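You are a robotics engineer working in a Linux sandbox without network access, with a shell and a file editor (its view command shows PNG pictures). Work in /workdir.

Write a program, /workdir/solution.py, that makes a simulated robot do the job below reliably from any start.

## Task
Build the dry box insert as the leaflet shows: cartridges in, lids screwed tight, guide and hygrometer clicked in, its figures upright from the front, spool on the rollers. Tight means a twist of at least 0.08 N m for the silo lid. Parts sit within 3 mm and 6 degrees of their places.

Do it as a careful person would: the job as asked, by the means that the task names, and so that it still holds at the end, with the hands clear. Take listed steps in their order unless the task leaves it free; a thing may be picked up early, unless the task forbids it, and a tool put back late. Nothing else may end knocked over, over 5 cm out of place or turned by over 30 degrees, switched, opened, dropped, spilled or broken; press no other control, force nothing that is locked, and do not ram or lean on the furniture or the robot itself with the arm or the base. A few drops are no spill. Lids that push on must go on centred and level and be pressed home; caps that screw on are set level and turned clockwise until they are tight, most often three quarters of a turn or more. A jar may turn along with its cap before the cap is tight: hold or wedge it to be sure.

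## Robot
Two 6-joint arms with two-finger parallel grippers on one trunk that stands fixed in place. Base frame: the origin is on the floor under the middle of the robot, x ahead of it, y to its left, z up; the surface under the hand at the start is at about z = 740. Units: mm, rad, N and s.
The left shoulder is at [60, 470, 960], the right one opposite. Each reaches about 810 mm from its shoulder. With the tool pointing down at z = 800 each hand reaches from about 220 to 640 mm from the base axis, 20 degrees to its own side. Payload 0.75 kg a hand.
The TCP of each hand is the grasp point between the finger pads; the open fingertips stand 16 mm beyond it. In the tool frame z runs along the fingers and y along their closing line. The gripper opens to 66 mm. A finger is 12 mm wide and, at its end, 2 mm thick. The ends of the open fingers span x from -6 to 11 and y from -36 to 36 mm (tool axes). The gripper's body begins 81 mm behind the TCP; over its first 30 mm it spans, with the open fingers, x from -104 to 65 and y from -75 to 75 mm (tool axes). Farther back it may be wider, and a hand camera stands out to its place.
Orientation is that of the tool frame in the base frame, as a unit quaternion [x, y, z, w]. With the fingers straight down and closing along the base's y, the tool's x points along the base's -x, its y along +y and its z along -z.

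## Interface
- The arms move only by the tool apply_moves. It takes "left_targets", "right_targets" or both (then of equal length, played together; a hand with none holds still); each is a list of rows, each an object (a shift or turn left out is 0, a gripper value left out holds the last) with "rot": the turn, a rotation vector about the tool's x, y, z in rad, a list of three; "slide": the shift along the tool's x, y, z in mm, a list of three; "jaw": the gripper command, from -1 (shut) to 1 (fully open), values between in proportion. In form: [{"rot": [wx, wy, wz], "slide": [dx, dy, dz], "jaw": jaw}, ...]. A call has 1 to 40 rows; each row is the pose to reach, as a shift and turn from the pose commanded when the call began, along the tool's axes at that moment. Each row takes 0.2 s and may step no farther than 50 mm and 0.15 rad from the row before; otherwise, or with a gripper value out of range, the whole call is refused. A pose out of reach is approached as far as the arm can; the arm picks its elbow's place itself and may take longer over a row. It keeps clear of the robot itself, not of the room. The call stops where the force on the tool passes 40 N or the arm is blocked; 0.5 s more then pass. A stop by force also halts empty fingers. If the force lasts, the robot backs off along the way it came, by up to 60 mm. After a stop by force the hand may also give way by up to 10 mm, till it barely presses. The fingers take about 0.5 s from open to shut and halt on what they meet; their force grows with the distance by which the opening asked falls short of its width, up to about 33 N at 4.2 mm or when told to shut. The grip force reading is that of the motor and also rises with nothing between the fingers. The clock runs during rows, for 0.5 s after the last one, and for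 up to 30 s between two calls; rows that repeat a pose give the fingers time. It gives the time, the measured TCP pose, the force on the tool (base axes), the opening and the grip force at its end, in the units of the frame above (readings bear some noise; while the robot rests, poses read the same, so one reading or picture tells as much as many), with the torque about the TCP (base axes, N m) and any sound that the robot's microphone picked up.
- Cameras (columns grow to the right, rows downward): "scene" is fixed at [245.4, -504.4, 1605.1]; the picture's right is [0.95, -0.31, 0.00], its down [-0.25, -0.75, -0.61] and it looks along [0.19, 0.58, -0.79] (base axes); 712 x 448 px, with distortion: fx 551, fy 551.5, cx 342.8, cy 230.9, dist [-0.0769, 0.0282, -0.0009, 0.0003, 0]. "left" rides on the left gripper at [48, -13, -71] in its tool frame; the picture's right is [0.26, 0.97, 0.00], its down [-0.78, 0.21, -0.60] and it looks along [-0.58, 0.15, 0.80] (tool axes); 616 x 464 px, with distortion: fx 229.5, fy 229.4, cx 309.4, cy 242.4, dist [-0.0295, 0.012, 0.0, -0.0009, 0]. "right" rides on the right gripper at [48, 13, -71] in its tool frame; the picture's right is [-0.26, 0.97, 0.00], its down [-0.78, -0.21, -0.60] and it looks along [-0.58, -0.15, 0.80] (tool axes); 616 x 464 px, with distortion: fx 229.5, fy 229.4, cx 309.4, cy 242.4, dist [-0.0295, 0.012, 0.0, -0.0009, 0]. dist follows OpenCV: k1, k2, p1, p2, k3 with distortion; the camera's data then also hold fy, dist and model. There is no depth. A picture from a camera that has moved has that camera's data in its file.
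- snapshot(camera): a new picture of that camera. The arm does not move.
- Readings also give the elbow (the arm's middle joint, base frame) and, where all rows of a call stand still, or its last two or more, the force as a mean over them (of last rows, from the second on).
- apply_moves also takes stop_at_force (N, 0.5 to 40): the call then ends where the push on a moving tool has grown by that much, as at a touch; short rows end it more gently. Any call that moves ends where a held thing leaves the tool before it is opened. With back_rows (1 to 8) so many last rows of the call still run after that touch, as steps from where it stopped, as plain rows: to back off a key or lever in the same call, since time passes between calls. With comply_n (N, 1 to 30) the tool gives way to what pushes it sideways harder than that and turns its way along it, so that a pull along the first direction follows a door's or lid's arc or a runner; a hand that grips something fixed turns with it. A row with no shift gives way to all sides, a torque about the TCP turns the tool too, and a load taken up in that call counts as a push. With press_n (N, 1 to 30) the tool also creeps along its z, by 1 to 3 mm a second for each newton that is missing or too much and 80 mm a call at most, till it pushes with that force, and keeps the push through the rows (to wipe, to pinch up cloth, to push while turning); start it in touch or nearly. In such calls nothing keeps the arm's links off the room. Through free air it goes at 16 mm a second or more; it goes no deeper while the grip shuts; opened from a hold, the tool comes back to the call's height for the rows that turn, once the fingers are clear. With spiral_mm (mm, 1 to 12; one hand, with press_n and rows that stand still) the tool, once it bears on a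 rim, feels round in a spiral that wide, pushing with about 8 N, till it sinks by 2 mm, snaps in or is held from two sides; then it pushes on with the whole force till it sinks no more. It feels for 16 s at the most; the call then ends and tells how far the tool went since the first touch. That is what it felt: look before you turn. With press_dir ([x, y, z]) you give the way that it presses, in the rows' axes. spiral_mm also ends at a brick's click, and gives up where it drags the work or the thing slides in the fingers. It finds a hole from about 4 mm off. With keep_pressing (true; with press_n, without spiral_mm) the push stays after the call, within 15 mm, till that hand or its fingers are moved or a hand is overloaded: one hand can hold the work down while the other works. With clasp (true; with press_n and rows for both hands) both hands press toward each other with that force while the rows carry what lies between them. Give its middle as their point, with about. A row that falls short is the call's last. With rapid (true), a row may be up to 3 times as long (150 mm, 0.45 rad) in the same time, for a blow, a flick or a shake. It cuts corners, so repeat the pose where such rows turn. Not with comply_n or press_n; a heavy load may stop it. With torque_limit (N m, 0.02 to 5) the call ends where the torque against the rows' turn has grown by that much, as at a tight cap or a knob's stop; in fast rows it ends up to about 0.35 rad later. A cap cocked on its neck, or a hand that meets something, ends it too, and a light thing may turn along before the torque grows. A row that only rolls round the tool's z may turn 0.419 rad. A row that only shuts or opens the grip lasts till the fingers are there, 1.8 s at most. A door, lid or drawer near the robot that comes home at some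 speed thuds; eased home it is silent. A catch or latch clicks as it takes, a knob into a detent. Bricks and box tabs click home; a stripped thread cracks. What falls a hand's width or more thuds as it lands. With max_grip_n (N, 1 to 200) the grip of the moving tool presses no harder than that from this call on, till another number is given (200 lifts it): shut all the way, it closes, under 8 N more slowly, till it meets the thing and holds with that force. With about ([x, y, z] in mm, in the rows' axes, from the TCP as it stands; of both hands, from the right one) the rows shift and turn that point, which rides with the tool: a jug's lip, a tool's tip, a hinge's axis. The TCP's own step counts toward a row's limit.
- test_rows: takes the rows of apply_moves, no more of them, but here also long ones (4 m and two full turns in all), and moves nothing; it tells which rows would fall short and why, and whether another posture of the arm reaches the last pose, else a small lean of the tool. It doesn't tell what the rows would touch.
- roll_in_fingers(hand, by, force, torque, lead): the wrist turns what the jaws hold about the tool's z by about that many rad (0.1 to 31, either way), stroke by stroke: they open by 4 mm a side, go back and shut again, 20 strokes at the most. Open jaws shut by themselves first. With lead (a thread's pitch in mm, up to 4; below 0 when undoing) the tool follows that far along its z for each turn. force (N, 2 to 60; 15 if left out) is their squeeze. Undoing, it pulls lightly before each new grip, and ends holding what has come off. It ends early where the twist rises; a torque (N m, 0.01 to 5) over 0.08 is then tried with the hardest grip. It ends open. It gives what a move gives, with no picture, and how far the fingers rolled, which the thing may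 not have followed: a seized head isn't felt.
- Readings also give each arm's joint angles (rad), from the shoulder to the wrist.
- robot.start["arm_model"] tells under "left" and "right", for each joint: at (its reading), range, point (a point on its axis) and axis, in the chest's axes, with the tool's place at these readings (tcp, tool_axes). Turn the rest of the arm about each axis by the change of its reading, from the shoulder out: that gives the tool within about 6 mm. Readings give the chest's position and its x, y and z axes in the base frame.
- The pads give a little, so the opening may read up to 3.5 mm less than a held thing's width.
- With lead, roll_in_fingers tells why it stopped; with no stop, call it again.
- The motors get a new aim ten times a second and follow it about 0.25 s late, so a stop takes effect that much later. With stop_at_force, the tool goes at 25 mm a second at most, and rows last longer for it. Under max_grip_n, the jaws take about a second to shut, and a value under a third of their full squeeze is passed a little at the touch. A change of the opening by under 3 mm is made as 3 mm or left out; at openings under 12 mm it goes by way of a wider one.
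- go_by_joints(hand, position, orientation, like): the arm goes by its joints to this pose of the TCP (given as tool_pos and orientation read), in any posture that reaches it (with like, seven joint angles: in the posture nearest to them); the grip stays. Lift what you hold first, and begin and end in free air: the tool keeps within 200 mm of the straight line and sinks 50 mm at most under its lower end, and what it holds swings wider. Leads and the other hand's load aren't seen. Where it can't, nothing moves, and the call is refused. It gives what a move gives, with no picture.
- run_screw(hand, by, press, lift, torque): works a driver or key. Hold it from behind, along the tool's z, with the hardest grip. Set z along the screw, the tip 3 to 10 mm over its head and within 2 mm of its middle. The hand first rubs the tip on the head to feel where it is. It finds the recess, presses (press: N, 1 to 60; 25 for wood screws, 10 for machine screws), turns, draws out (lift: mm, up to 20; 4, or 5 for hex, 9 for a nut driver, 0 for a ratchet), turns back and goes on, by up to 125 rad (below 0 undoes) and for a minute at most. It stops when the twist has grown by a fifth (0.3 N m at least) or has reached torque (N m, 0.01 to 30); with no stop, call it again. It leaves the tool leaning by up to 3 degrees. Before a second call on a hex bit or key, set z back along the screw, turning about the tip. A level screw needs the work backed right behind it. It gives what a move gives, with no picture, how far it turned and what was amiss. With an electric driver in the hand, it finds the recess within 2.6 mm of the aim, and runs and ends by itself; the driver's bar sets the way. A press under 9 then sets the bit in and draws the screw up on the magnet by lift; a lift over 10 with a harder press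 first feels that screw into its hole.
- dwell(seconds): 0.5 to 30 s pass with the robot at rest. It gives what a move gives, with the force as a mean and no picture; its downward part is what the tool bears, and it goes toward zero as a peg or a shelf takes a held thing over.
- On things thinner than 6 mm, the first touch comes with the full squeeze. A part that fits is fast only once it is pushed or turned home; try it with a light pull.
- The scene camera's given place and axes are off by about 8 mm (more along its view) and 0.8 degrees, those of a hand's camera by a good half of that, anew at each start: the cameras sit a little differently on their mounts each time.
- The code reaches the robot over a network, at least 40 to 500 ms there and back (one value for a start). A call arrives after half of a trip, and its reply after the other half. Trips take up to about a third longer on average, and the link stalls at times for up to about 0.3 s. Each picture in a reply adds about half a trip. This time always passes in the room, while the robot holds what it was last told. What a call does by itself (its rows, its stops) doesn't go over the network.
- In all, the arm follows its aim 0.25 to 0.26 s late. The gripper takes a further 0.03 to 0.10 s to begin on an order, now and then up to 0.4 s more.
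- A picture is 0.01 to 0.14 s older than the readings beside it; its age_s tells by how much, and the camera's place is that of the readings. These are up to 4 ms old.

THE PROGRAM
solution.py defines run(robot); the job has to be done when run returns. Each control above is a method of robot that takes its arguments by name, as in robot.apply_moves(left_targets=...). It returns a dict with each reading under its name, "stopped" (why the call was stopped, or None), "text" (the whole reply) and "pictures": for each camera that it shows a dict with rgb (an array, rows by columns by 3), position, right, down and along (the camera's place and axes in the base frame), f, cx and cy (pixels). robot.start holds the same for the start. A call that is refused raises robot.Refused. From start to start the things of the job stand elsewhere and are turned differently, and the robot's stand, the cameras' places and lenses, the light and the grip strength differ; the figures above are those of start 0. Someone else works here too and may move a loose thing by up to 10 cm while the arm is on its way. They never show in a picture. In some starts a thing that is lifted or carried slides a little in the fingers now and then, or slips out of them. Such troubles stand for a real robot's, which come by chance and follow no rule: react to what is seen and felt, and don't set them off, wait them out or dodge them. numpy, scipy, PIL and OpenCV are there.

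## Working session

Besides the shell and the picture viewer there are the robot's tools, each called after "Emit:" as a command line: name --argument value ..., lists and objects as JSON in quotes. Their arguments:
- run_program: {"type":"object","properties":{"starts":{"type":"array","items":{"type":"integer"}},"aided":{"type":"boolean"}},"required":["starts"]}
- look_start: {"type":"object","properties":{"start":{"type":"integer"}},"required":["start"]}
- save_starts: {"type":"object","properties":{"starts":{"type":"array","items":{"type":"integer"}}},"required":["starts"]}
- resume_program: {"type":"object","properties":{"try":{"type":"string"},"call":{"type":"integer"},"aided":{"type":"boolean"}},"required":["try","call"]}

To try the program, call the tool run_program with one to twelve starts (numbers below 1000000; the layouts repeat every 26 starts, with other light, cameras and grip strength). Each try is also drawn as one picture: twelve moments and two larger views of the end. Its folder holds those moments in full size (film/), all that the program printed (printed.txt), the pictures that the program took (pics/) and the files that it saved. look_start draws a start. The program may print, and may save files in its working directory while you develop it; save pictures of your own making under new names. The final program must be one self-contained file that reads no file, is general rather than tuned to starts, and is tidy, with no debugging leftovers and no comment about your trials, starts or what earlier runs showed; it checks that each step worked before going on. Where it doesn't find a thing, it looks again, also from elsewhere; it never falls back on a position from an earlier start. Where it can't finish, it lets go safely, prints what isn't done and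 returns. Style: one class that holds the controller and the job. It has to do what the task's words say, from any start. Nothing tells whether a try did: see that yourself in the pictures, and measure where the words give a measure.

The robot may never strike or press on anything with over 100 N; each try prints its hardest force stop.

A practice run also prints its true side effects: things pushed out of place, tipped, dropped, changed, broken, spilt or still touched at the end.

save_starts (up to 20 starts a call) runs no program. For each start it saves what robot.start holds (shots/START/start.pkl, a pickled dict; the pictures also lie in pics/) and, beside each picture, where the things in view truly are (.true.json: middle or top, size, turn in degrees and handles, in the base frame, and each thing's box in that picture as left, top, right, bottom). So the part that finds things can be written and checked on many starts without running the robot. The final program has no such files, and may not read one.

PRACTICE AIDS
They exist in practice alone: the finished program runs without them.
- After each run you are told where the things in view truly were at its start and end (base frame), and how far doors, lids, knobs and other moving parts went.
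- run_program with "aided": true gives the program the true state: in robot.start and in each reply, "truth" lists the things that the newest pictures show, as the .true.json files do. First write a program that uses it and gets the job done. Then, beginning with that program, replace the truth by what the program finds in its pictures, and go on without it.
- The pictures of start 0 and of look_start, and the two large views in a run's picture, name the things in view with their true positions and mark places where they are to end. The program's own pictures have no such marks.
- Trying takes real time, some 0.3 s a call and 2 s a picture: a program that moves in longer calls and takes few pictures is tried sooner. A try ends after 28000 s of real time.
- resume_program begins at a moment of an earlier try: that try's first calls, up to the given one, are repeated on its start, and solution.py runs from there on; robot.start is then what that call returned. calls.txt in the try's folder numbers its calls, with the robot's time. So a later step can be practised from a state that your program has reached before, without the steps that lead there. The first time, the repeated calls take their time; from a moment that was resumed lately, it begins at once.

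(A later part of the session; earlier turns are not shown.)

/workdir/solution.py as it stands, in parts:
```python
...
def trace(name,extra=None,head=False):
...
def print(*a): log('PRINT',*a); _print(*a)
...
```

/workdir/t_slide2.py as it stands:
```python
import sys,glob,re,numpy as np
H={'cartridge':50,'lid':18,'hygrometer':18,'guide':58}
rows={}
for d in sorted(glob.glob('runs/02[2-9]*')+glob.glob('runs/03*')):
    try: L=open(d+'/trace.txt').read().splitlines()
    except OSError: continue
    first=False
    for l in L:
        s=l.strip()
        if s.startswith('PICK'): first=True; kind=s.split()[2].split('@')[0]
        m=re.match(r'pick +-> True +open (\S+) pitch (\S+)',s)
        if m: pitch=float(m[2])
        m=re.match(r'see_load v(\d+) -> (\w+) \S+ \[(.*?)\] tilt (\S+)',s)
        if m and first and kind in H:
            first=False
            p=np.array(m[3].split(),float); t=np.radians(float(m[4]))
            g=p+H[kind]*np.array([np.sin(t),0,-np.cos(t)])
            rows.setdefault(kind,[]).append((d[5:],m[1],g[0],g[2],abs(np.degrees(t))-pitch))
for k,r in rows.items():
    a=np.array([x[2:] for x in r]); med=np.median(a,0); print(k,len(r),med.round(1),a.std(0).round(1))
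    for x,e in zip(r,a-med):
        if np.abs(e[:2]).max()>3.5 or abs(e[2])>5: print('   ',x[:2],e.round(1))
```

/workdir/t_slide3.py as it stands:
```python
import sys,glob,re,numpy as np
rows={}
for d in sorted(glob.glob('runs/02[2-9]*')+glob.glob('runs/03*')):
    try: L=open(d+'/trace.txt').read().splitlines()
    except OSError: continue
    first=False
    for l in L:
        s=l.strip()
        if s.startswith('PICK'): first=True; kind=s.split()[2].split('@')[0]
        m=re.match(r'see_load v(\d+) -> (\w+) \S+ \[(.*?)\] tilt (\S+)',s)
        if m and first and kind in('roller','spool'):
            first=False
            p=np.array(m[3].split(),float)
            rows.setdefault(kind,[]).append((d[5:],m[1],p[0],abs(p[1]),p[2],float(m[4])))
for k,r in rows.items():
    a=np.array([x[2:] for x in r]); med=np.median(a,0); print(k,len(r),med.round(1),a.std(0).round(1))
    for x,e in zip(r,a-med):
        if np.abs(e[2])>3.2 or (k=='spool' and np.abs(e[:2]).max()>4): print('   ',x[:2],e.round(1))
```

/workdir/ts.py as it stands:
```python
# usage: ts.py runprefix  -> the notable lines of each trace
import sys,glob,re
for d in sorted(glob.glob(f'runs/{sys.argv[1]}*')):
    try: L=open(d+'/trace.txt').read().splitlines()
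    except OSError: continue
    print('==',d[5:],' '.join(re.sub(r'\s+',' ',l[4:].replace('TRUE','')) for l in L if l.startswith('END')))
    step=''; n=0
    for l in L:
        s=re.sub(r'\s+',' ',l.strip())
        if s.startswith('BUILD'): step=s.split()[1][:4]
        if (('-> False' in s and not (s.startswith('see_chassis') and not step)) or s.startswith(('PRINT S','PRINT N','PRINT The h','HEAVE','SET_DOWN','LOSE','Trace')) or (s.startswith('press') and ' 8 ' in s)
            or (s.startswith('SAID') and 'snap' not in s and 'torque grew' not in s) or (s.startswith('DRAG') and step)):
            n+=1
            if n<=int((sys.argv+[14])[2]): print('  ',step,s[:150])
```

Emit:
run_program --starts '[111,117,122,123,131,133,134,135,136,137,138,139]' --aided true

```text
start 111: the program ran to its end; ended at 604 s after 315 calls; force stops 0; side effects: none; picture: runs/034_start111/film.png
truly, at the start (base frame, mm): insert chassis middle [366.0, 13.0, 762.0], turned -30.0 degrees; spool roller middle [428.0, 308.0, 760.0], turned -2.0 degrees; spool roller middle [426.0, 253.0, 760.0], turned -2.0 degrees; desiccant cartridge middle [417.0, -193.0, 767.0], turned -106.0 degrees; desiccant cartridge middle [489.0, -229.0, 767.0], turned -76.0 degrees; sample spool middle [641.0, 314.0, 815.0], turned -98.0 degrees; silo lid middle [563.0, -184.0, 754.0], turned -64.0 degrees; silo lid middle [662.0, -282.0, 754.0], turned 139.0 degrees; hygrometer middle [623.0, -102.0, 750.0], turned 34.0 degrees; filament guide middle [429.0, 360.0, 785.0], turned -92.0 degrees; roller rest middle [427.0, 302.0, 750.0], turned -92.0 degrees
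truly, at the end (base frame, mm): insert chassis middle [349.0, -32.0, 762.0], turned -29.0 degrees; sample spool middle [378.0, -17.0, 832.0], turned 151.0 degrees; silo lid middle [465.0, -65.0, 790.0], turned 155.0 degrees; roller rest middle [427.0, 304.0, 750.0], turned -92.0 degrees
The insert is built.

start 117: the program ran to its end; ended at 686 s after 354 calls; force stops 0; side effects: none; picture: runs/034_start117/film.png
truly, at the start (base frame, mm): insert chassis middle [417.0, 109.0, 762.0], turned -166.0 degrees; spool roller middle [460.0, 346.0, 760.0], turned -36.0 degrees; spool roller middle [428.0, 301.0, 760.0], turned -36.0 degrees; desiccant cartridge middle [464.0, -23.0, 767.0], turned 1.0 degrees; desiccant cartridge middle [466.0, -223.0, 767.0], turned -89.0 degrees; sample spool middle [601.0, 322.0, 815.0], turned -91.0 degrees; silo lid middle [634.0, -144.0, 754.0], turned -93.0 degrees; silo lid middle [530.0, -199.0, 754.0], turned -49.0 degrees; hygrometer middle [560.0, -87.0, 750.0], turned -63.0 degrees; filament guide middle [490.0, 389.0, 785.0], turned -126.0 degrees; roller rest middle [456.0, 341.0, 750.0], turned -126.0 degrees; spool chock middle [601.0, 322.0, 752.0], turned -91.0 degrees
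truly, at the end (base frame, mm): insert chassis middle [351.0, -38.0, 762.0], turned -35.0 degrees; spool roller middle [348.0, -3.0, 762.0], turned -125.0 degrees; spool roller middle [415.0, -49.0, 762.0], turned -125.0 degrees; sample spool middle [381.0, -27.0, 832.0], turned 145.0 degrees; silo lid middle [462.0, -83.0, 790.0], turned -106.0 degrees; silo lid middle [300.0, 30.0, 790.0], turned 100.0 degrees; filament guide middle [262.0, 57.0, 786.0], turned 145.0 degrees; roller rest middle [456.0, 343.0, 750.0], turned -125.0 degrees; spool chock middle [599.0, 322.0, 752.0], turned -91.0 degrees
The insert is built.

start 122: the program ran to its end; ended at 551 s after 297 calls; force stops 0; side effects: none; picture: runs/034_start122/film.png
truly, at the start (base frame, mm): insert chassis middle [519.0, 17.0, 762.0], turned -33.0 degrees; spool roller middle [422.0, 260.0, 760.0], turned -7.0 degrees; spool roller middle [416.0, 206.0, 760.0], turned -7.0 degrees; desiccant cartridge middle [443.0, -200.0, 767.0], turned -54.0 degrees; desiccant cartridge middle [408.0, -269.0, 767.0], turned -96.0 degrees; sample spool middle [597.0, 342.0, 815.0], turned -121.0 degrees; silo lid middle [542.0, -164.0, 754.0], turned -108.0 degrees; silo lid middle [511.0, -321.0, 754.0], turned -86.0 degrees; hygrometer middle [704.0, -242.0, 750.0], turned -25.0 degrees; filament guide middle [428.0, 312.0, 785.0], turned -97.0 degrees; roller rest middle [422.0, 254.0, 750.0], turned -97.0 degrees; spool chock middle [597.0, 342.0, 752.0], turned -121.0 degrees
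truly, at the end (base frame, mm): insert chassis middle [342.0, -29.0, 762.0], turned -32.0 degrees; spool roller middle [337.0, 6.0, 762.0], turned -122.0 degrees; spool roller middle [406.0, -36.0, 762.0], turned -122.0 degrees; sample spool middle [371.0, -15.0, 832.0], turned 149.0 degrees; silo lid middle [287.0, 36.0, 790.0], turned 63.0 degrees; hygrometer middle [336.0, -73.0, 755.0], turned -30.0 degrees; filament guide middle [247.0, 61.0, 786.0], turned -31.0 degrees; roller rest middle [422.0, 257.0, 750.0], turned -97.0 degrees; spool chock middle [597.0, 343.0, 752.0], turned -121.0 degrees
The insert is built.

start 123: the program ran to its end; ended at 594 s after 321 calls; force stops 0; side effects: none; picture: runs/034_start123/film.png
truly, at the start (base frame, mm): insert chassis middle [537.0, -69.0, 762.0], turned -19.0 degrees; spool roller middle [503.0, 162.0, 760.0], turned -31.0 degrees; spool roller middle [475.0, 115.0, 760.0], turned -31.0 degrees; desiccant cartridge middle [466.0, -247.0, 767.0], turned -110.0 degrees; desiccant cartridge middle [363.0, -281.0, 767.0], turned -14.0 degrees; sample spool middle [676.0, 208.0, 815.0], turned -89.0 degrees; silo lid middle [554.0, -266.0, 754.0], turned -66.0 degrees; silo lid middle [561.0, -407.0, 754.0], turned 82.0 degrees; hygrometer middle [669.0, -232.0, 750.0], turned -163.0 degrees; filament guide middle [531.0, 207.0, 785.0], turned -121.0 degrees; roller rest middle [500.0, 157.0, 750.0], turned -121.0 degrees; spool chock middle [676.0, 208.0, 752.0], turned -89.0 degrees
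truly, at the end (base frame, mm): insert chassis middle [347.0, -25.0, 762.0], turned -39.0 degrees; spool roller middle [347.0, 10.0, 762.0], turned -129.0 degrees; spool roller middle [410.0, -42.0, 762.0], turned -129.0 degrees; sample spool middle [378.0, -16.0, 832.0], turned 141.0 degrees; silo lid middle [302.0, 47.0, 790.0], turned 59.0 degrees; silo lid middle [455.0, -79.0, 790.0], turned 8.0 degrees; hygrometer middle [335.0, -69.0, 755.0], turned -40.0 degrees; filament guide middle [266.0, 77.0, 786.0], turned -39.0 degrees
The insert is built.

start 131: the program ran to its end; ended at 666 s after 330 calls; force stops 0; side effects: none; picture: runs/034_start131/film.png
truly, at the start (base frame, mm): insert chassis middle [468.0, -37.0, 762.0], turned 22.0 degrees; spool roller middle [516.0, 236.0, 760.0], turned 26.0 degrees; spool roller middle [540.0, 186.0, 760.0], turned 26.0 degrees; desiccant cartridge middle [500.0, -205.0, 767.0], turned -91.0 degrees; desiccant cartridge middle [525.0, -304.0, 767.0], turned -123.0 degrees; sample spool middle [673.0, 336.0, 815.0], turned -94.0 degrees; silo lid middle [561.0, -199.0, 754.0], turned 100.0 degrees; silo lid middle [600.0, -334.0, 754.0], turned 61.0 degrees; hygrometer middle [715.0, -229.0, 750.0], turned -83.0 degrees; filament guide middle [494.0, 283.0, 785.0], turned -64.0 degrees; roller rest middle [519.0, 230.0, 750.0], turned -64.0 degrees
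truly, at the end (base frame, mm): insert chassis middle [324.0, -31.0, 762.0], turned -41.0 degrees; spool roller middle [326.0, 4.0, 762.0], turned -131.0 degrees; spool roller middle [386.0, -50.0, 762.0], turned -131.0 degrees; sample spool middle [356.0, -23.0, 832.0], turned 139.0 degrees; silo lid middle [430.0, -89.0, 790.0], turned -3.0 degrees; silo lid middle [282.0, 42.0, 790.0], turned -154.0 degrees; hygrometer middle [311.0, -74.0, 755.0], turned -41.0 degrees; filament guide middle [247.0, 73.0, 786.0], turned -41.0 degrees; roller rest middle [517.0, 234.0, 750.0], turned -64.0 degrees
The insert is built.

start 133: the program ran to its end; ended at 762 s after 400 calls; force stops 0; side effects: none; picture: runs/034_start133/film.png
truly, at the start (base frame, mm): insert chassis middle [574.0, 6.0, 762.0], turned 169.0 degrees; spool roller middle [500.0, 255.0, 760.0], turned 37.0 degrees; spool roller middle [533.0, 211.0, 760.0], turned 37.0 degrees; desiccant cartridge middle [558.0, -142.0, 767.0], turned -92.0 degrees; desiccant cartridge middle [359.0, -201.0, 767.0], turned -112.0 degrees; sample spool middle [696.0, 248.0, 815.0], turned -69.0 degrees; silo lid middle [601.0, -218.0, 754.0], turned -27.0 degrees; silo lid middle [631.0, -335.0, 754.0], turned -129.0 degrees; hygrometer middle [686.0, -188.0, 750.0], turned -55.0 degrees; filament guide middle [468.0, 296.0, 785.0], turned -53.0 degrees; roller rest middle [503.0, 250.0, 750.0], turned -53.0 degrees
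truly, at the end (base frame, mm): insert chassis middle [343.0, -39.0, 762.0], turned -30.0 degrees; spool roller middle [338.0, -5.0, 762.0], turned -120.0 degrees; spool roller middle [408.0, -46.0, 762.0], turned -120.0 degrees; sample spool middle [373.0, -25.0, 832.0], turned 149.0 degrees; silo lid middle [458.0, -75.0, 790.0], turned -24.0 degrees; silo lid middle [287.0, 25.0, 790.0], turned 136.0 degrees; filament guide middle [247.0, 49.0, 786.0], turned -31.0 degrees; roller rest middle [501.0, 253.0, 750.0], turned -53.0 degrees
Setback: the roller has slipped out of the fingers.
Setback: the roller doesn't go into its seat.
The insert is built.

start 134: the program ran to its end; ended at 800 s after 373 calls; force stops 0; side effects: none; picture: runs/034_start134/film.png
truly, at the start (base frame, mm): insert chassis middle [445.0, 104.0, 762.0], turned -159.0 degrees; spool roller middle [377.0, 341.0, 760.0], turned 31.0 degrees; spool roller middle [405.0, 294.0, 760.0], turned 31.0 degrees; desiccant cartridge middle [582.0, -75.0, 767.0], turned 34.0 degrees; desiccant cartridge middle [468.0, -124.0, 767.0], turned -85.0 degrees; sample spool middle [710.0, 365.0, 815.0], turned -109.0 degrees; silo lid middle [564.0, -137.0, 754.0], turned -90.0 degrees; silo lid middle [467.0, -195.0, 754.0], turned -92.0 degrees; hygrometer middle [635.0, -202.0, 750.0], turned -20.0 degrees; filament guide middle [350.0, 386.0, 785.0], turned -59.0 degrees; roller rest middle [380.0, 336.0, 750.0], turned -59.0 degrees
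truly, at the end (base frame, mm): insert chassis middle [346.0, -39.0, 762.0], turned -39.0 degrees; spool roller middle [346.0, -5.0, 762.0], turned -129.0 degrees; spool roller middle [409.0, -56.0, 762.0], turned -129.0 degrees; sample spool middle [377.0, -31.0, 832.0], turned 141.0 degrees; silo lid middle [301.0, 32.0, 790.0], turned 44.0 degrees; hygrometer middle [335.0, -83.0, 755.0], turned -39.0 degrees; filament guide middle [264.0, 62.0, 786.0], turned -38.0 degrees; roller rest middle [380.0, 335.0, 750.0], turned -59.0 degrees
Setback: the hygrometer isn't in its seat.
The insert is built.

start 135: the program ran to its end; ended at 695 s after 314 calls; force stops 0; side effects: none; picture: runs/034_start135/film.png
truly, at the start (base frame, mm): insert chassis middle [466.0, -110.0, 762.0], turned 170.0 degrees; spool roller middle [439.0, 241.0, 760.0], turned -34.0 degrees; spool roller middle [409.0, 195.0, 760.0], turned -34.0 degrees; desiccant cartridge middle [490.0, -238.0, 767.0], turned -98.0 degrees; desiccant cartridge middle [490.0, -319.0, 767.0], turned -75.0 degrees; sample spool middle [610.0, 145.0, 815.0], turned -113.0 degrees; silo lid middle [581.0, -256.0, 754.0], turned -113.0 degrees; silo lid middle [667.0, -356.0, 754.0], turned -68.0 degrees; hygrometer middle [673.0, -259.0, 750.0], turned 163.0 degrees; filament guide middle [468.0, 284.0, 785.0], turned -124.0 degrees; roller rest middle [436.0, 236.0, 750.0], turned -124.0 degrees; spool chock middle [610.0, 145.0, 752.0], turned -113.0 degrees
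truly, at the end (base frame, mm): insert chassis middle [344.0, -14.0, 762.0], turned -39.0 degrees; spool roller middle [344.0, 20.0, 762.0], turned -129.0 degrees; spool roller middle [407.0, -30.0, 762.0], turned -129.0 degrees; sample spool middle [376.0, -5.0, 832.0], turned 141.0 degrees; silo lid middle [299.0, 57.0, 790.0], turned 25.0 degrees; silo lid middle [453.0, -67.0, 790.0], turned -46.0 degrees; roller rest middle [436.0, 237.0, 750.0], turned -123.0 degrees
The insert is built.

start 136: the program ran to its end; ended at 580 s after 305 calls; force stops 0; side effects: none; picture: runs/034_start136/film.png
truly, at the start (base frame, mm): insert chassis middle [488.0, 6.0, 762.0], turned -129.0 degrees; spool roller middle [556.0, 322.0, 760.0], turned 24.0 degrees; spool roller middle [579.0, 272.0, 760.0], turned 24.0 degrees; desiccant cartridge middle [450.0, -218.0, 767.0], turned -89.0 degrees; desiccant cartridge middle [506.0, -298.0, 767.0], turned -88.0 degrees; sample spool middle [717.0, 240.0, 815.0], turned -83.0 degrees; silo lid middle [533.0, -194.0, 754.0], turned -62.0 degrees; silo lid middle [583.0, -292.0, 754.0], turned -80.0 degrees; hygrometer middle [688.0, -233.0, 750.0], turned -79.0 degrees; filament guide middle [535.0, 370.0, 785.0], turned -66.0 degrees; roller rest middle [559.0, 317.0, 750.0], turned -66.0 degrees
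truly, at the end (base frame, mm): insert chassis middle [328.0, -30.0, 762.0], turned -43.0 degrees; spool roller middle [330.0, 5.0, 762.0], turned -133.0 degrees; spool roller middle [390.0, -50.0, 762.0], turned 47.0 degrees; sample spool middle [360.0, -23.0, 832.0], turned 137.0 degrees; silo lid middle [433.0, -90.0, 790.0], turned -155.0 degrees; silo lid middle [287.0, 45.0, 790.0], turned 67.0 degrees; hygrometer middle [314.0, -72.0, 755.0], turned -43.0 degrees; filament guide middle [253.0, 77.0, 786.0], turned -42.0 degrees; roller rest middle [557.0, 319.0, 750.0], turned -65.0 degrees
The insert is built.

start 137: the program ran to its end; ended at 648 s after 333 calls; force stops 0; side effects: none; picture: runs/034_start137/film.png
truly, at the start (base frame, mm): insert chassis middle [366.0, 13.0, 762.0], turned -30.0 degrees; spool roller middle [428.0, 308.0, 760.0], turned -2.0 degrees; spool roller middle [426.0, 253.0, 760.0], turned -2.0 degrees; desiccant cartridge middle [417.0, -193.0, 767.0], turned -106.0 degrees; desiccant cartridge middle [489.0, -229.0, 767.0], turned -76.0 degrees; sample spool middle [641.0, 314.0, 815.0], turned -98.0 degrees; silo lid middle [563.0, -184.0, 754.0], turned -64.0 degrees; silo lid middle [662.0, -282.0, 754.0], turned 139.0 degrees; hygrometer middle [623.0, -102.0, 750.0], turned 34.0 degrees; filament guide middle [429.0, 360.0, 785.0], turned -92.0 degrees; roller rest middle [427.0, 302.0, 750.0], turned -92.0 degrees; spool chock middle [641.0, 314.0, 752.0], turned -98.0 degrees
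truly, at the end (base frame, mm): insert chassis middle [343.0, -30.0, 762.0], turned -30.0 degrees; sample spool middle [373.0, -15.0, 832.0], turned 150.0 degrees; roller rest middle [427.0, 305.0, 750.0], turned -92.0 degrees
The insert is built.

start 138: the program ran to its end; ended at 581 s after 313 calls; force stops 0; side effects: none; picture: runs/034_start138/film.png
truly, at the start (base frame, mm): insert chassis middle [535.0, -41.0, 762.0], turned 16.0 degrees; spool roller middle [376.0, 238.0, 760.0], turned -21.0 degrees; spool roller middle [357.0, 186.0, 760.0], turned -21.0 degrees; desiccant cartridge middle [462.0, -261.0, 767.0], turned -121.0 degrees; desiccant cartridge middle [402.0, -230.0, 767.0], turned -109.0 degrees; sample spool middle [604.0, 293.0, 815.0], turned -94.0 degrees; silo lid middle [581.0, -199.0, 754.0], turned -102.0 degrees; silo lid middle [593.0, -291.0, 754.0], turned -93.0 degrees; hygrometer middle [666.0, -243.0, 750.0], turned -63.0 degrees; filament guide middle [395.0, 287.0, 785.0], turned -111.0 degrees; roller rest middle [374.0, 232.0, 750.0], turned -111.0 degrees
truly, at the end (base frame, mm): insert chassis middle [343.0, -31.0, 762.0], turned -34.0 degrees; spool roller middle [340.0, 4.0, 762.0], turned -124.0 degrees; spool roller middle [407.0, -41.0, 762.0], turned -124.0 degrees; sample spool middle [374.0, -18.0, 832.0], turned 146.0 degrees; silo lid middle [456.0, -73.0, 790.0], turned 167.0 degrees; silo lid middle [291.0, 36.0, 790.0], turned 59.0 degrees; hygrometer middle [336.0, -75.0, 755.0], turned -33.0 degrees; filament guide middle [252.0, 62.0, 786.0], turned -34.0 degrees; roller rest middle [375.0, 234.0, 750.0], turned -111.0 degrees; spool chock middle [605.0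, 293.0, 752.0], turned -94.0 degrees
The insert is built.

start 139: the program ran to its end; ended at 769 s after 389 calls; force stops 0; side effects: none; picture: runs/034_start139/film.png
truly, at the start (base frame, mm): insert chassis middle [370.0, 14.0, 762.0], turned -99.0 degrees; spool roller middle [470.0, 306.0, 760.0], turned 23.0 degrees; spool roller middle [492.0, 256.0, 760.0], turned 23.0 degrees; desiccant cartridge middle [522.0, -136.0, 767.0], turned -76.0 degrees; desiccant cartridge middle [477.0, -259.0, 767.0], turned -92.0 degrees; sample spool middle [617.0, 222.0, 815.0], turned -92.0 degrees; silo lid middle [601.0, -210.0, 754.0], turned 10.0 degrees; silo lid middle [680.0, -198.0, 754.0], turned 177.0 degrees; hygrometer middle [672.0, -120.0, 750.0], turned -72.0 degrees; filament guide middle [450.0, 354.0, 785.0], turned -67.0 degrees; roller rest middle [473.0, 301.0, 750.0], turned -67.0 degrees
truly, at the end (base frame, mm): insert chassis middle [347.0, -42.0, 762.0], turned -32.0 degrees; spool roller middle [343.0, -7.0, 762.0], turned 58.0 degrees; spool roller middle [411.0, -51.0, 762.0], turned 58.0 degrees; sample spool middle [377.0, -29.0, 832.0], turned 148.0 degrees; silo lid middle [294.0, 24.0, 790.0], turned -124.0 degrees; silo lid middle [461.0, -82.0, 790.0], turned 169.0 degrees; hygrometer middle [341.0, -87.0, 755.0], turned -33.0 degrees; filament guide middle [254.0, 49.0, 786.0], turned -31.0 degrees; roller rest middle [472.0, 302.0, 750.0], turned -67.0 degrees
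The insert is built.
```

```bash
cd /workdir && awk '/BUILD roller/{c++} /BUILD cartridge/{exit} c>=1' runs/034_start133/trace.txt | grep -v "see_chassis" | cut -c1-170; awk '/BUILD hygro/{c++} /BUILD guide/{exit} c>=1' runs/034_start134/trace.txt | cut -c1-170
```

```text
BUILD roller [40.  0. 22.]  #65 t116
 PICK left roller@[532. 216. 759.] [534. 217. 767.]  #65 t116
  see v24 roller@[532. 216. 759.] -> True 0.90/121 
  see v25 roller@[532. 217. 759.] -> True 0.86/120 
  see v26 roller@[532. 216. 759.] 2.00 0.03 -> True 0.80/107 
 pick  -> True  open 20.7 pitch 0
 HOVER left [40.  0. 22.]  #74 t129
  see_load v27 -> True 0.71/73 [3.3 0.3 9.6] tilt 89.9
  SAID stopped in row 4 (left hand): the held thing left the tool; the commanded pose is now the measured one
PRINT Setback: the roller has slipped out of the fingers.
RECOVER   #78 t140
 FAR left [ 1.9 -1.4 13.1] at [405. -50. 900.]
 LOSE left roller@[409. -49. 785.]  #80 t144
  survey v28 -> None 0.88/139 guide@[465. 302. 744.] roller@[498. 260. 759.] spool@[698. 251. 815.] lid@[ 606. -213.  740.] cartridge@[ 561. -138.  740.] cartridge@[ 364.
 lose  -> False  
BUILD roller [40.  0. 22.]  #85 t153
 PICK left roller@[498. 260. 759.] [502. 260. 767.]  #85 t153
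  see v29 roller@[498. 260. 759.] -> True 0.88/123 
  see v30 roller@[498. 262. 759.] -> True 0.84/114 
  see v31 roller@[498. 263. 759.] 2.00 0.03 -> True 0.76/103 
 pick  -> True  open 20.7 pitch 20
 HOVER left [40.  0. 22.]  #94 t165
  see_load v32 -> True 0.58/60 [ 3.7  0.3 13.6] tilt 89.5
  see_load v33 -> True 0.44/62 [ 3.7  0.3 13.6] tilt 89.6
 FAR left [ 6.4 -6.3 18.6] at [403. -50. 784.]
 lower left [40.  0. 22.] 9 -> False  [ 6.7 -6.8 27.7] F[ 3. -4. 14.]
 SAID the left tool went since the first touch: [-3.9, 1.2, -4.1]
 press left 8 -> None  [45. -3. 46.] F[ 3. -3. 10.]
 FAR left [-11.2   1.2 -10.5] at [402. -49. 810.]
 lower left [40.  0. 22.] 36 -> True  [-11.6   1.4  25.4] F[  6. -11.  -6.]
 HOVER left [40.  0. 22.]  #102 t195
  see_load v34 -> True 0.63/64 [ 3.5  0.4 13.6] tilt 89.4
  see_load v35 -> True 0.45/63 [ 3.6  0.4 13.4] tilt 89.7
 FAR left [ 6.4 -6.7 18.3] at [401. -48. 783.]
 lower left [40.  0. 22.] 9 -> False  [ 6.7 -7.1 27.4] F[ 2. -2. 13.]
 SAID the left tool went since the first touch: [3.8, -2.8, -5.4] | stopped in row 6 (left hand): it sank and bears again, or is held from two sides; the commanded pose i
 press left 8 -> None  [54. -3. 44.] F[ 3. -2. 10.]
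 FAR left [ 0.8 -2.5 13. ] at [401. -48. 810.]
 lower left [40.  0. 22.] 36 -> False  [ 0.9 -2.8 49. ] F[  6. -12.  -4.]
 HOVER left [40.  0. 22.]  #110 t216
  see_load v36 -> True 0.69/70 [ 3.5  0.4 13.3] tilt 89.6
  see_load v37 -> True 0.46/65 [ 3.7  0.3 13. ] tilt 89.8
 FAR left [ 6.1 -5.  18.7] at [397. -46. 783.]
 lower left [40.  0. 22.] 9 -> False  [ 6.4 -5.3 27.8] F[ 2. -2. 15.]
 SAID the left tool went since the first touch: [-22.4, -4.2, -4.4] | stopped in row 6 (left hand): it sank and bears again, or is held from two sides; the commanded pose
 press left 8 -> None  [ 32. -17.  46.] F[ 3. -2. 10.]
 FAR left [ 4.4 -2.4 12.1] at [397. -46. 810.]
 lower left [40.  0. 22.] 36 -> False  [ 4.5 -2.6 48.2] F[ 1. -1. -6.]
PRINT Setback: the roller doesn't go into its seat.
RECOVER   #118 t232
 FAR left [ 1.7 -1.8 11.9] at [401. -48. 900.]
 SET_DOWN left  #119 t234
  see_load v38 -> True 0.74/75 [ 3.6  0.3 12.9] tilt 89.5
BUILD roller [40.  0. 22.]  #127 t244
 PICK left roller@[410. -51. 758.] [414. -44. 766.]  #127 t244
  see v39 roller@[410. -51. 758.] -> True 0.76/126 [39. -1. 21.]
  see v40 roller@[402. -45. 761.] -> True 0.76/127 [39. -1. 21.]
  see v41 roller@[402. -45. 761.] 2.00 0.03 -> True 0.79/118 [39. -1. 22.]
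 pick  -> True  open 20.0 pitch 10
 HOVER left [40.  0. 22.]  #136 t254
  see_load v42 -> True 0.75/98 [-8.7  0.3  6.4] tilt -89.7
  see_load v43 -> True 0.73/95 [-8.8  0.4  6.4] tilt -89.7
 lower left [40.  0. 22.] 9 -> True  [ 0.9 -0.6 10.3] F[ 0. -1.  1.]
 lower left [40.  0. 22.] 0 -> True  [-0.2  0.2 -1. ] F[-6. 10.  7.]
 SITS left roller@[404. -45. 761.] [40.  0. 22.] 0  #144 t263
  see v44 roller@[404. -45. 762.] 3 0.10 (3 0.04) -> True 0.74/104 [40.  0. 22.]
 sits  -> True   TRUE[39.5  1.1 22. ] y-90 t23
BUILD roller [-40.   0.  22.]  #145 t263
 PICK left roller@[379. 182. 755.] [379. 179. 763.]  #145 t263
  see v45 roller@[379. 182. 755.] -> True 0.84/116 
  see v46 roller@[383. 182. 753.] -> True 0.83/125 
  see v47 roller@[383. 182. 754.] 2.00 0.03 -> True 0.72/106 
 pick  -> True  open 20.7 pitch 0
 HOVER left [-40.   0.  22.]  #154 t273
  see_load v48 -> True 0.70/71 [2.3 0.3 8.7] tilt 89.8
  see_load v49 -> True 0.83/85 [2.3 0.3 8.7] tilt 89.8
 lower left [-40.   0.  22.] 9 -> True  [-0.1 -0.4  8.9] F[1. 0. 1.]
 lower left [-40.   0.  22.] 0 -> True  [-0.3  0.4 -1.1] F[-0.  0.  6.]
 SITS left roller@[336.  -2. 761.] [-40.   0.  22.] 0  #162 t283
  see v50 roller@[337.  -2. 762.] 3 0.10 (3 0.04) -> True 0.94/130 [-40.   1.  22.]
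 sits  -> True   TRUE[-40.1   0.7  22. ] y-90 t38 TRUE[39.5  1.1 22. ] y-90 t23
BUILD hygrometer [  0. -68.   5.]  #255 t584
 PICK right hygrometer@[ 630. -199.  739.] [ 631. -199.  766.]  #255 t584
  see v71 hygrometer@[ 630. -199.  739.] -> True 1.00/142 
  see v72 hygrometer@[ 631. -199.  740.] -> True 1.00/142 
  see v73 hygrometer@[ 631. -199.  739.] 2.00 0.03 -> True 1.00/142 
 pick  -> True  open 39.3 pitch 20
 HOVER right [  0. -68.   5.]  #265 t604
  see_load v74 -> True 0.96/120 [ 8.8 -0.3 25.3] tilt -19.8
  see_chassis v74 -> True 0.67/162 [-0.2  0.1  0.1]
  see_load v75 -> True 0.85/107 [ 8.8 -0.4 25.4] tilt -19.9
  see_chassis v75 -> True 0.71/165 [-0.1  0.   0. ]
 lower right [  0. -68.   5.] 1 -> False  [0.7 1.3 5.5] F[-4. -5. 12.]
 SAID the right tool went since the first touch: [-0.4, 1.1, -4.7]
 press right 8 -> None  [ -1. -65.   6.] F[-2. -3. 11.]
 FAR right [-3.  -5.3 -5. ] at [328. -85. 840.]
 SITS right hygrometer@[330. -81. 746.] [  0. -68.   5.] 1  #273 t635
  see_chassis v76 -> True 0.72/207 [-0.3  2.8 -0.5]
  see v76 hygrometer@[331. -81. 746.] 3 0.10 (3 0.04) -> True 0.89/109 [  0. -68.   6.]
  see_chassis v77 -> True 0.80/367 [-0.   0.4 -0.1]
  see v77 hygrometer@[331. -81. 746.] 3 0.10 (3 0.04) -> True 0.84/98 [  0. -69.   7.]
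  see_chassis v78 -> True 0.80/320 [-0.2  0.2 -0. ]
  see v78 hygrometer@[331. -81. 746.] 3 0.10 (3 0.04) -> True 0.85/99 [  1. -69.   7.]
  see_chassis v79 -> True 0.81/383 [0.1 0.1 0.1]
  see v79 hygrometer@[331. -81. 746.] 3 0.10 (3 0.04) -> True 0.86/102 [ -0. -69.   7.]
  see_chassis v80 -> True 0.75/363 [-0.   0.1  0. ]
  see v80 hygrometer@[331. -81. 746.] 3 0.10 (3 0.04) -> True 0.87/103 [  0. -69.   7.]
 sits  -> False   TRUE[  0.  -67.3   6. ] y4 t0
 TAKE_BACK right [  0. -68.   5.]  #283 t653
  PICK right hygrometer@[331. -81. 747.] [332. -79. 773.]  #283 t653
   see v81 hygrometer@[331. -81. 747.] -> True 0.78/102 [  0. -68.   7.]
   see v82 hygrometer@[331. -81. 747.] -> True 0.90/113 [ -1. -68.   6.]
   see v83 hygrometer@[330. -80. 746.] 2.00 0.03 -> True 0.94/117 [ -0. -68.   6.]
  pick  -> True  open 39.3 pitch 0
PRINT Setback: the hygrometer isn't in its seat.
RECOVER   #292 t667
BUILD hygrometer [  0. -68.   5.]  #295 t672
 HOVER right [  0. -68.   5.]  #295 t672
  see_load v84 -> True 0.95/116 [ 4.8 -0.3 26.7] tilt -0.7
  see_chassis v84 -> True 0.75/196 [-0.  0.  0.]
  see_load v85 -> True 0.90/108 [ 3.1 -0.7 28.2] tilt 1.3
  see_chassis v85 -> True 0.69/140 [-0.  -0.1  0. ]
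 lower right [  0. -68.   5.] 1 -> True  [0.6 0.6 2.3] F[-4. -5.  2.]
 lower right [  0. -68.   5.] 1 -> True  [0.5 0.4 0.3] F[-2. -2.  3.]
 SITS right hygrometer@[331. -80. 745.] [  0. -68.   5.] 1  #303 t684
  see_chassis v86 -> True 0.75/260 [ 0.7 -0.3 -0.2]
  see v86 hygrometer@[331. -81. 746.] 3 0.10 (3 0.04) -> True 0.86/118 [  0. -67.   5.]
 sits  -> True   TRUE[  0.6 -68.1   6. ] y0 t0
 TAMP right hygrometer@[331. -81. 745.]  #304 t684
  SAID heard: snap
  press right 14 -> None  [ -1. -63.  42.] F[-3. -4. 16.]
  click right -> None  True F[-3. -4. 16.]
 SITS right hygrometer@[331. -81. 745.] [  0. -68.   5.] 0  #310 t694
  see_chassis v87 -> True 0.77/295 [-0.4  0.4  0.2]
  see v87 hygrometer@[331. -81. 745.] 3 0.10 (3 0.04) -> True 0.80/101 [  0. -68.   6.]
 sits  -> True   TRUE[  0.6 -68.1   5. ] y0 t0
```

```bash
cd /workdir && python3 t_slide2.py | grep -v "'02\|'03[012]"; python3 t_slide3.py | grep -v "'02\|'03[012]"; python3 ts.py 034 3 | cut -c1-260 | head -60
```

```text
cartridge 238 [3.2 6.6 0.2] [1.  2.2 0.2]
    ('033_start116', '46') [-0.9 -3.9 -0.4]
    ('033_start118', '45') [ 0.2 -3.6 -0.1]
    ('034_start123', '45') [-0.7 -3.5 -0.2]
    ('034_start134', '45') [-3.7 -2.1 -0.3]
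    ('034_start135', '36') [-0.5  6.6  0.4]
    ('034_start135', '42') [-0.3 -3.8 -0.2]
lid 357 [0.6 7.7 0.9] [1.  1.3 0.9]
    ('033_start111', '75') [-2.6 -3.7 -0.5]
    ('033_start116', '65') [-2.5 -0.5  8.8]
    ('034_start131', '63') [-0.1 -3.6  0.9]
hygrometer 125 [2.2 8.2 0.1] [1.1 1.4 0.7]
    ('033_start111', '101') [ 4.3  6.1 -2. ]
    ('034_start137', '69') [ 2.4  4.7 -0.8]
guide 116 [3.4 7.  0.9] [1.2 2.5 1.2]
    ('033_start111', '112') [-3.6  5.5  9.4]
    ('033_start121', '95') [-0.5 17.2 -0.7]
roller 241 [3.2 0.4 8.  nan] [4.3 0.1 1.9 nan]
    ('034_start131', '34') [0.5 0.  6.9 nan]
    ('034_start133', '32') [ 0.5 -0.1  5.6  nan]
spool 113 [ 1.2 45.7  3.6 -0.4] [0.9 0.3 1.7 3.5]
== 034_start111 roller [-41.1 -0.7 22. ] y-90 t20 [39.9 -0.3 22. ] y-90 t23 cartridge  lid [-99.3 -0.9 36. ] y115 t0 [99. 0.4 36. ] y-176 t0 hygrometer [ -0.2 -68.3 5. ] y-0 t0 guide [-146.3 -0.7 5. ] y-0 t0 spool [-0.4 0.2 92. ] y90 t90
   lid SAID the right tool went since the first touch: [-0.8, -2.3, -7.7]
   lid press right 8 -> None [-101. -2. 37.] F[-0. 1. 10.]
   lid SET_DOWN right #182 t357
== 034_start117 roller [-41. -0.1 22. ] y-90 t23 [40.2 0.7 22. ] y-90 t5 cartridge  lid [98.2 -0.2 36. ] y-71 t0 [-99.3 -0.6 36. ] y135 t0 hygrometer [ -0.6 -68.2 5. ] y1 t0 guide [-145.9 -0.2 5. ] y-180 t0 spool [-0.2 -0.8 92. ] y90 t90
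    find_mount left -> False 0.62/100
    find_mount left -> False 0.61/98
   lid SAID right hand out of reach, approached as far as the arm can: row 1 (row 1: the arm can't take that pose from this posture; short by 0.0 mm and 0.05
== 034_start122 roller [-41.3 0. 22. ] y-90 t21 [39.5 1. 22. ] y-90 t24 cartridge  lid [98.3 1.2 36. ] y-165 t0 [-99.6 -1. 36. ] y95 t0 hygrometer [ -0.3 -67.5 5. ] y2 t0 guide [-146.8 -1. 5. ] y1 t0 spool [-1.3 0.2 92. ] y91 t90
   guid lower left [-146. 0. 5.] 5 -> False [ 0.2 -0.1 10.1] F[-2. 4. 9.]
   guid SAID the left tool went since the first touch: [0.7, -0.5, -8.6] | stopped in row 6 (left hand): it sank and bears again, or is held from two sides; t
   guid press left 8 -> None [-146. -0. 6.] F[-1. 2. 9.]
== 034_start123 roller [-40.5 0.2 22. ] y-90 t22 [41.2 -0.6 22. ] y-90 t23 cartridge  lid [-98.8 0.6 36. ] y98 t0 [99.4 -1. 36. ] y47 t0 hygrometer [ -0.1 -68.7 5. ] y-1 t0 guide [-145.6 1.3 5. ] y0 t0 spool [-0.1 -0.5 92. ] y90 t90
   cart see v40 cartridge@[ 366. -282. 740.] -> False 0.00/0 TRUTH [427.0, -349.0, 767.0] tilt 0
   cart LOSE right cartridge@[ 366. -282. 740.] #114 t197
   cart lose -> False
== 034_start131 roller [-40. 0.7 22. ] y-90 t23 [40.8 -0.7 22. ] y-90 t8 cartridge  lid [99.6 -1.2 36. ] y38 t0 [-98.1 0.5 36. ] y-113 t0 hygrometer [ -0.1 -68. 5. ] y0 t0 guide [-144.8 1. 5. ] y0 t0 spool [ 0.4 0. 92. ] y90 t90
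    find_mount left -> False 0.70/112
    find_mount left -> False 0.61/97
   lid SAID the right tool went since the first touch: [0.6, 3.9, -7.4]
== 034_start133 roller [-39.8 -0.1 22. ] y-90 t37 [41.3 -0.6 22. ] y-90 t23 cartridge  lid [99.1 -0.7 36. ] y6 t0 [-99. 0.4 36. ] y166 t0 hygrometer [ -0.3 -68.5 5. ] y-1 t0 guide [-145.6 1.2 5. ] y-1 t0 spool [ 0.5 0.1 92. ] y89 t90
   roll SAID stopped in row 4 (left hand): the held thing left the tool; the commanded pose is now the measured one
   roll PRINT Setback: the roller has slipped out of the fingers.
   roll LOSE left roller@[409. -49. 785.] #80 t144
== 034_start134 roller [-39.9 -0.6 22. ] y-90 t7 [41.2 -0.6 22. ] y-90 t8 cartridge  lid [99.4 -1. 36. ] y-54 t0 [-98.2 -0.1 36. ] y83 t0 hygrometer [ 0.6 -68.1 5. ] y0 t0 guide [-145.8 -0.1 5. ] y1 t0 spool [ 0.6 -1.3 92. ] y90 t90
   cart see v40 cartridge@[577. -73. 739.] -> False 0.00/0 TRUTH [650.0, -128.0, 767.0] tilt 0
   cart LOSE right cartridge@[577. -73. 739.] #116 t243
   cart lose -> False
== 034_start135 roller [-39.9 -0.6 22. ] y-90 t22 [40.5 0.2 22. ] y-90 t21 cartridge  lid [-98.2 -0.1 36. ] y64 t0 [99.6 0.4 36. ] y-7 t0 hygrometer [ 0.6 -68.1 5. ] y1 t0 guide  spool [ 0.7 0.1 92. ] y90 t90
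   lid see_chassis v52 -> False 0.31/148 [0. 0. 0.]
   lid SET_DOWN right #178 t395
   hygr pick -> False open 60.7 pitch 20
== 034_start136 roller [-40.9 -0. 22. ] y-90 t23 [40.5 0.7 22. ] y90 t22 cartridge  lid [99.2 0.7 36. ] y-112 t0 [-99.6 -0.1 36. ] y110 t0 hygrometer [ -0.1 -67.3 5. ] y0 t0 guide [-146.3 0.1 5. ] y1 t0 spool [ 0.1 -0.1 92. ] y90 t90
   guid lower left [-146. 0. 5.] 5 -> False [-0.4 -0.3 10.3] F[ 0. 1. 16.]
   guid press left 8 -> None [-145. 0. 6.] F[-0. 1. 10.]
   spoo HEAVE left #272 t522
== 034_start137 roller [-40.3 0.8 22. ] y-90 t21 [40.3 1.2 22. ] y-90 t24 cartridge  lid [-99. 0.4 36. ] y115 t0 [99.5 0.7 36. ] y-176 t0 hygrometer [ 0.5 -68. 5. ] y1 t0 guide [-146. -0.2 5. ] y-0 t0 spool [-0. 1. 92.] y90 t90
   lid tighten -> False roll -2.20 F[1. 1. 9.]
   lid SET_DOWN right #201 t390
== 034_start138 roller [-40.6 0.3 22. ] y-90 t23 [40.2 0.5 22. ] y-90 t21 cartridge  lid [98.7 1.4 36. ] y-159 t0 [-99.1 -0.5 36. ] y93 t0 hygrometer [ 0.3 -67.4 5. ] y1 t0 guide [-145.9 -0.8 5. ] y-0 t0 spool [-0.1 1.1 92. ] y90 t90
   lid SAID right hand out of reach, approached as far as the arm can: row 1 (row 1: the arm can't take that pose from this posture; short by 0.0 mm and 0.05
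   hygr pick -> False open 60.5 pitch 30
   guid see v69 guide@[401. 287. 743.] -> False 0.44/25 TRUTH [395.0, 288.0, 785.0] tilt 0
== 034_start139 roller [-40.4 0.6 22. ] y90 t25 [40.5 -0.7 22. ] y90 t22 cartridge  lid [-98.4 0.9 36. ] y-92 t0 [99.4 -0.5 36. ] y-159 t0 hygrometer [ 0.3 -68.3 5. ] y-1 t0 guide [-145.6 0.9 5. ] y1 t0 spool [ 0.1 -0.1 92. ] y90 t90
   roll see v24 roller@[494. 260. 758.] -> False 0.42/72 TRUTH [492.0, 256.0, 760.0] tilt 4
   roll LOSE left roller@[494. 260. 758.] #63 t136
   roll lose -> False
```

```bash
cd /workdir && cat > t_slide4.py <<'E'
import sys,glob,re,numpy as np
H={'cartridge':50,'lid':18,'hygrometer':18,'guide':58}
for d in sorted(glob.glob('runs/02[2-9]*')+glob.glob('runs/03[014-9]*')+glob.glob('runs/04*')):
    if len(sys.argv)>1 and d[5:8]<sys.argv[1]: continue
    try: L=open(d+'/trace.txt').read().splitlines()
    except OSError: continue
    Hc=46 if '46.0, "lid"' in open(d+'/solution.py').read() else 50; H['cartridge']=Hc
    out=[]; n=0; kind=None
    for l in L:
        s=l.strip()
        if s.startswith('PICK'): kind=s.split()[2].split('@')[0]; n+=1; last=None
        if 'left the tool' in s: out.append('%d:%s OUT'%(n,kind))
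        m=re.match(r'see_load v(\d+) -> (\w+) \S+ \[(.*?)\] tilt (\S+)',s)
        if m and kind:
            p=np.array(m[3].split(),float); t=np.radians(float(m[4]))
            if kind in H: z=(p+H[kind]*np.array([np.sin(t),0,-np.cos(t)]))[2]-{'cartridge':6.6,'lid':7.7,'hygrometer':8.2,'guide':7}[kind]
            elif kind=='roller': z=p[2]-8
            else: z=(p[2]-3.6)
            if z-(last or 0)>3.8: out.append('%d:%s %.1f%s'%(n,kind,z-(last or 0),'' if last is None else '(late)'))
            last=z if last is not None or abs(z)>3.8 else z
    if out: print(d[5:],out)
E
python3 t_slide4.py; ls -d runs/02[2-9]* runs/03[014]* | wc -l; grep -n "PAD" src/*.py | head; grep -n "def fingers_shape" -A28 src/d_parts.py
```

```text
022_start39 ['2:roller 4.9']
022_start40 ['8:guide 4.4']
022_start44 ['3:cartridge 3.8']
022_start45 ['1:roller 7.2']
022_start47 ['9:spool 5.4']
022_start50 ['1:roller 10.9']
022_start51 ['1:roller 11.9']
023_start52 ['2:roller 4.7']
024_start65 ['4:cartridge 4.0']
025_start70 ['5:cartridge 12.1']
025_start73 ['10:spool 7.2']
026_start73 ['8:hygrometer 4.2']
026_start76 ['1:roller 10.0']
026_start99 ['1:roller 6.6', '9:spool 5.7']
027_start125 ['9:guide 5.0', '10:spool 7.0']
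027_start74 ['4:cartridge 5.6']
029_start87 ['3:cartridge 8.3']
029_start91 ['3:cartridge 4.3']
029_start92 ['7:hygrometer 4.5']
030_start107 ['4:cartridge 5.4']
031_start151 ['9:spool 6.1']
031_start177 ['5:cartridge 4.0', '7:lid 5.8']
034_start117 ['3:cartridge 4.7']
034_start131 ['2:roller 6.9', '4:cartridge 4.0']
034_start133 ['1:roller OUT', '2:roller 5.6']
034_start135 ['3:cartridge 10.6']
034_start136 ['4:cartridge 5.8']
034_start137 ['8:hygrometer 4.7']
034_start139 ['5:cartridge 4.0']
108
src/d_parts.py:16:PAD, LID_PAD = np.array([[3.0, 0.0, 8.0], [0.9, 0.0, 8.0]])
src/g_kinds.py:65:def grasps_from_above(point, yaws, pitches=(0, 10, 20, 30, 40), leans=(0,), pad=PAD):
src/g_kinds.py:75:                 @ pose((-PAD[0], 0, 0)), 60 * abs(skew)) for yaw in heading(place[:3, 2]) + both_ways
src/g_kinds.py:83:    return grasps_from_above(point, ALL_ROUND, (0, 10, 20, 30, 40, 45, 50), pad=LID_PAD if kind == "lid" else PAD)
src/q_fit.py:174:        return pose(point, pointing(yaw + roll + STROKE / 2)) @ pose(-LID_PAD)
120:def fingers_shape(opening):
121-    """Both fingers, in the tool's axes."""
122-    edges, blocks = [], []
123-    for side in (-1, 1):
124-        p = (FINGER + (0, opening / 2, 0)) * (1, side, 1)
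125-        for a, b, count, faces in ((p[0], p[3], 40, (-side * EY, -EX)), (p[0], p[1], 8, (-side * EY, EZ)),
126-                                   (p[2], 0.2 * p[2] + 0.8 * p[4], 32, (EX, side * EY + EZ))):
127-            along = unit(b - a)
128-            edges.append(line(a, b, count, *[unit(n - along * (along @ n)) for n in faces], -LIGHT, -LIGHT))
129-        blocks.append(p)
130-    return shape(edges), shape([np.zeros((0, 15))], blocks=blocks)
131-
132-
133-def hand_points(opening):
134-    """Points on the outside of the gripper, in the tool's axes."""
135-    slices = [(16, -1, 8.5, 2), (4, -5, 12, 7), (-8, -9, 15, 12), (-20, -13, 20, 20), (-33, -18, 24, 33),
136-              (-45, -22, 28, 43), (-62, -27, 30, 43)]
137-    finger = np.vstack([block((x0, (x0 + x1) / 2, x1), (0, y / 2, y), (z,)) for z, x0, x1, y in slices])
138-    finger = finger + (0, opening / 2, 0)
139-    return np.vstack([finger, finger * (1, -1, 1), block((-30, 0, 30), np.linspace(-75, 75, 7), (-81, -111)),
140-                      block(np.linspace(-104, 65, 8), (-35, 0, 35), (-81, -115, -150)),
141-                      block((-35, 0, 35), (-35, 0, 35), (-190, -230))])
142-
143-
144-SHAPES = {"chassis": chassis_shape, "roller": roller_shape, "cartridge": cartridge_shape, "lid": lid_shape,
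145-          "hygrometer": hygrometer_shape, "guide": guide_shape, "held guide": lambda: guide_shape(0.0),
146-          "spool": spool_shape, "rest": rest_shape}
```

```bash
cd /workdir && diff runs/031_start184/solution.py runs/034_start133/solution.py | grep -v '^[0-9-]' | cut -c1-170 | head -120; grep -n "def rest_shape" -B2 -A14 src/d_parts.py; grep -n "def roller_shape" -A24 src/d_parts.py
```

```text
<         """Fits the held thing in its own hand's picture. Tells whether it was there."""
>         """Fits the held thing, which may have slid down, in its own hand's picture. Tells whether it was there."""
<         fit = max((fit_shape(view, form, prior, doubt * scale, (), reaches)
<                    for scale, reaches in ((1, (5, 4, 3, 2, 2)), (6, (20, 16, 12, 8, 6, 4, 3, 2, 2)))),
<                   key=lambda one: one["count"])
>         down, wide = -self.camera(view)[2, :3], (20, 16, 12, 8, 6, 4, 3, 2, 2)
>         fit = fit_shape(view, form, prior, doubt, (), (5, 4, 3, 2, 2))
>         for slide in (0, 8, 16, 24):
>             other = fit_shape(view, form, pose(slide * down) @ prior, 6 * doubt, (), wide)
>             if other["count"] > fit["count"] and (not slide or other["share"] > fit["share"] + 0.08):
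>                 fit = other
<         """Takes the held thing to a height over its seat. Tells whether it got there."""
>         """Takes the held thing to a height over its seat, unless it has clicked in. Tells whether it got there."""
<         self.move(hand, self.over(hand, arm.load.kind, arm.held, goal), speed=0.5, free=False, **options)
>         if not self.joined:
>             self.move(hand, self.over(hand, arm.load.kind, arm.held, goal), speed=0.5, free=False, **options)
>                 if self.joined:
>                     return
<             if self.height(hand, seat) > spec.unfast + (1.7 if kind == "lid" else 4.5):
>             if not self.joined and self.height(hand, seat) > spec.unfast + (1.7 if kind == "lid" else 4.5):
<             if self.height(hand, seat) < spec.unfast + 4.5:
>             if self.joined or self.height(hand, seat) < spec.unfast + 4.5:
>             elif thing and thing is self.part and self.joined:
>                 self.let_go(hand)
>                 continue
110-
111-
112:def rest_shape():
113-    """The holder in which the rollers and the guide are handed out, with the guide toward -x."""
114-    top = oblong(-80, 80, -40, 40, 4, (40, 20), 1, -LIGHT)
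115-    cradles = [block((x - 16, x + 16), (side * 29, side * 36), (0, 21)) for x in (-5, 50) for side in (-1, 1)]
116-    return shape([top, turned(top, pose(4 * EZ, rot(np.pi * EX)))],
117-                 blocks=[block((REST_X - 10, REST_X + 10), (-14, 14), (0, 16)), *cradles])
118-
119-
120-def fingers_shape(opening):
121-    """Both fingers, in the tool's axes."""
122-    edges, blocks = [], []
123-    for side in (-1, 1):
124-        p = (FINGER + (0, opening / 2, 0)) * (1, side, 1)
125-        for a, b, count, faces in ((p[0], p[3], 40, (-side * EY, -EX)), (p[0], p[1], 8, (-side * EY, EZ)),
126-                                   (p[2], 0.2 * p[2] + 0.8 * p[4], 32, (EX, side * EY + EZ))):
69:def roller_shape():
70-    edges, tubes, sides = [], [(0, 0, 0, 11, -35.8, 35.8)], [(0, 0, 11.15, -24.5, 24.5, 24, PALE)]
71-    for end in (-1, 1):
72-        edges += [arc((0, 0, end * 27.9), 15.1, 48, end, 1, PALE), arc((0, 0, end * 25.5), 15.1, 48, -end, 1, PALE),
73-                  arc((0, 0, end * 36), 8.1, 24, end, 1, -LIGHT, -LIGHT),
74-                  arc((0, 0, end * 36), 10.8, 36, end, 1, LIGHT)]
75-        flange = sorted((end * 25.5, end * 27.9))
76-        tubes.append((0, 0, 0, 15.1, *flange))
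77-        sides.append((0, 0, 15.1, *flange, 2, PALE))
78-    return shape(edges, tubes, sides=sides)
79-
80-
81-def spool_shape():
82-    edges, tubes = [], [(0, 0, 26, 59.3, -22.15, 22.15)]
83-    for end in (-1, 1):
84-        edges += [arc((0, 0, end * 22.15), 70.1, 120, end, 1, -LIGHT),
85-                  arc((0, 0, end * 19.2), 70.1, 120, -end, 1, -LIGHT),
86-                  arc((0, 0, end * 22.3), 47.6, 72, end, 1, LIGHT, LIGHT),
87-                  arc((0, 0, end * 22.3), 33.75, 60, end, -1, LIGHT, LIGHT),
88-                  arc((0, 0, end * 18.7), 60.3, 90, end, 1, PURPLE, PURPLE)]
89-        tubes.append((0, 0, 26, 70.1, *sorted((end * 19.2, end * 22.15))))
90-    return shape(edges, tubes, sides=[(0, 0, 60.3, -19.2, 19.2, 12, PURPLE)])
91-
92-
93-def guide_shape(foot=22.0):
```

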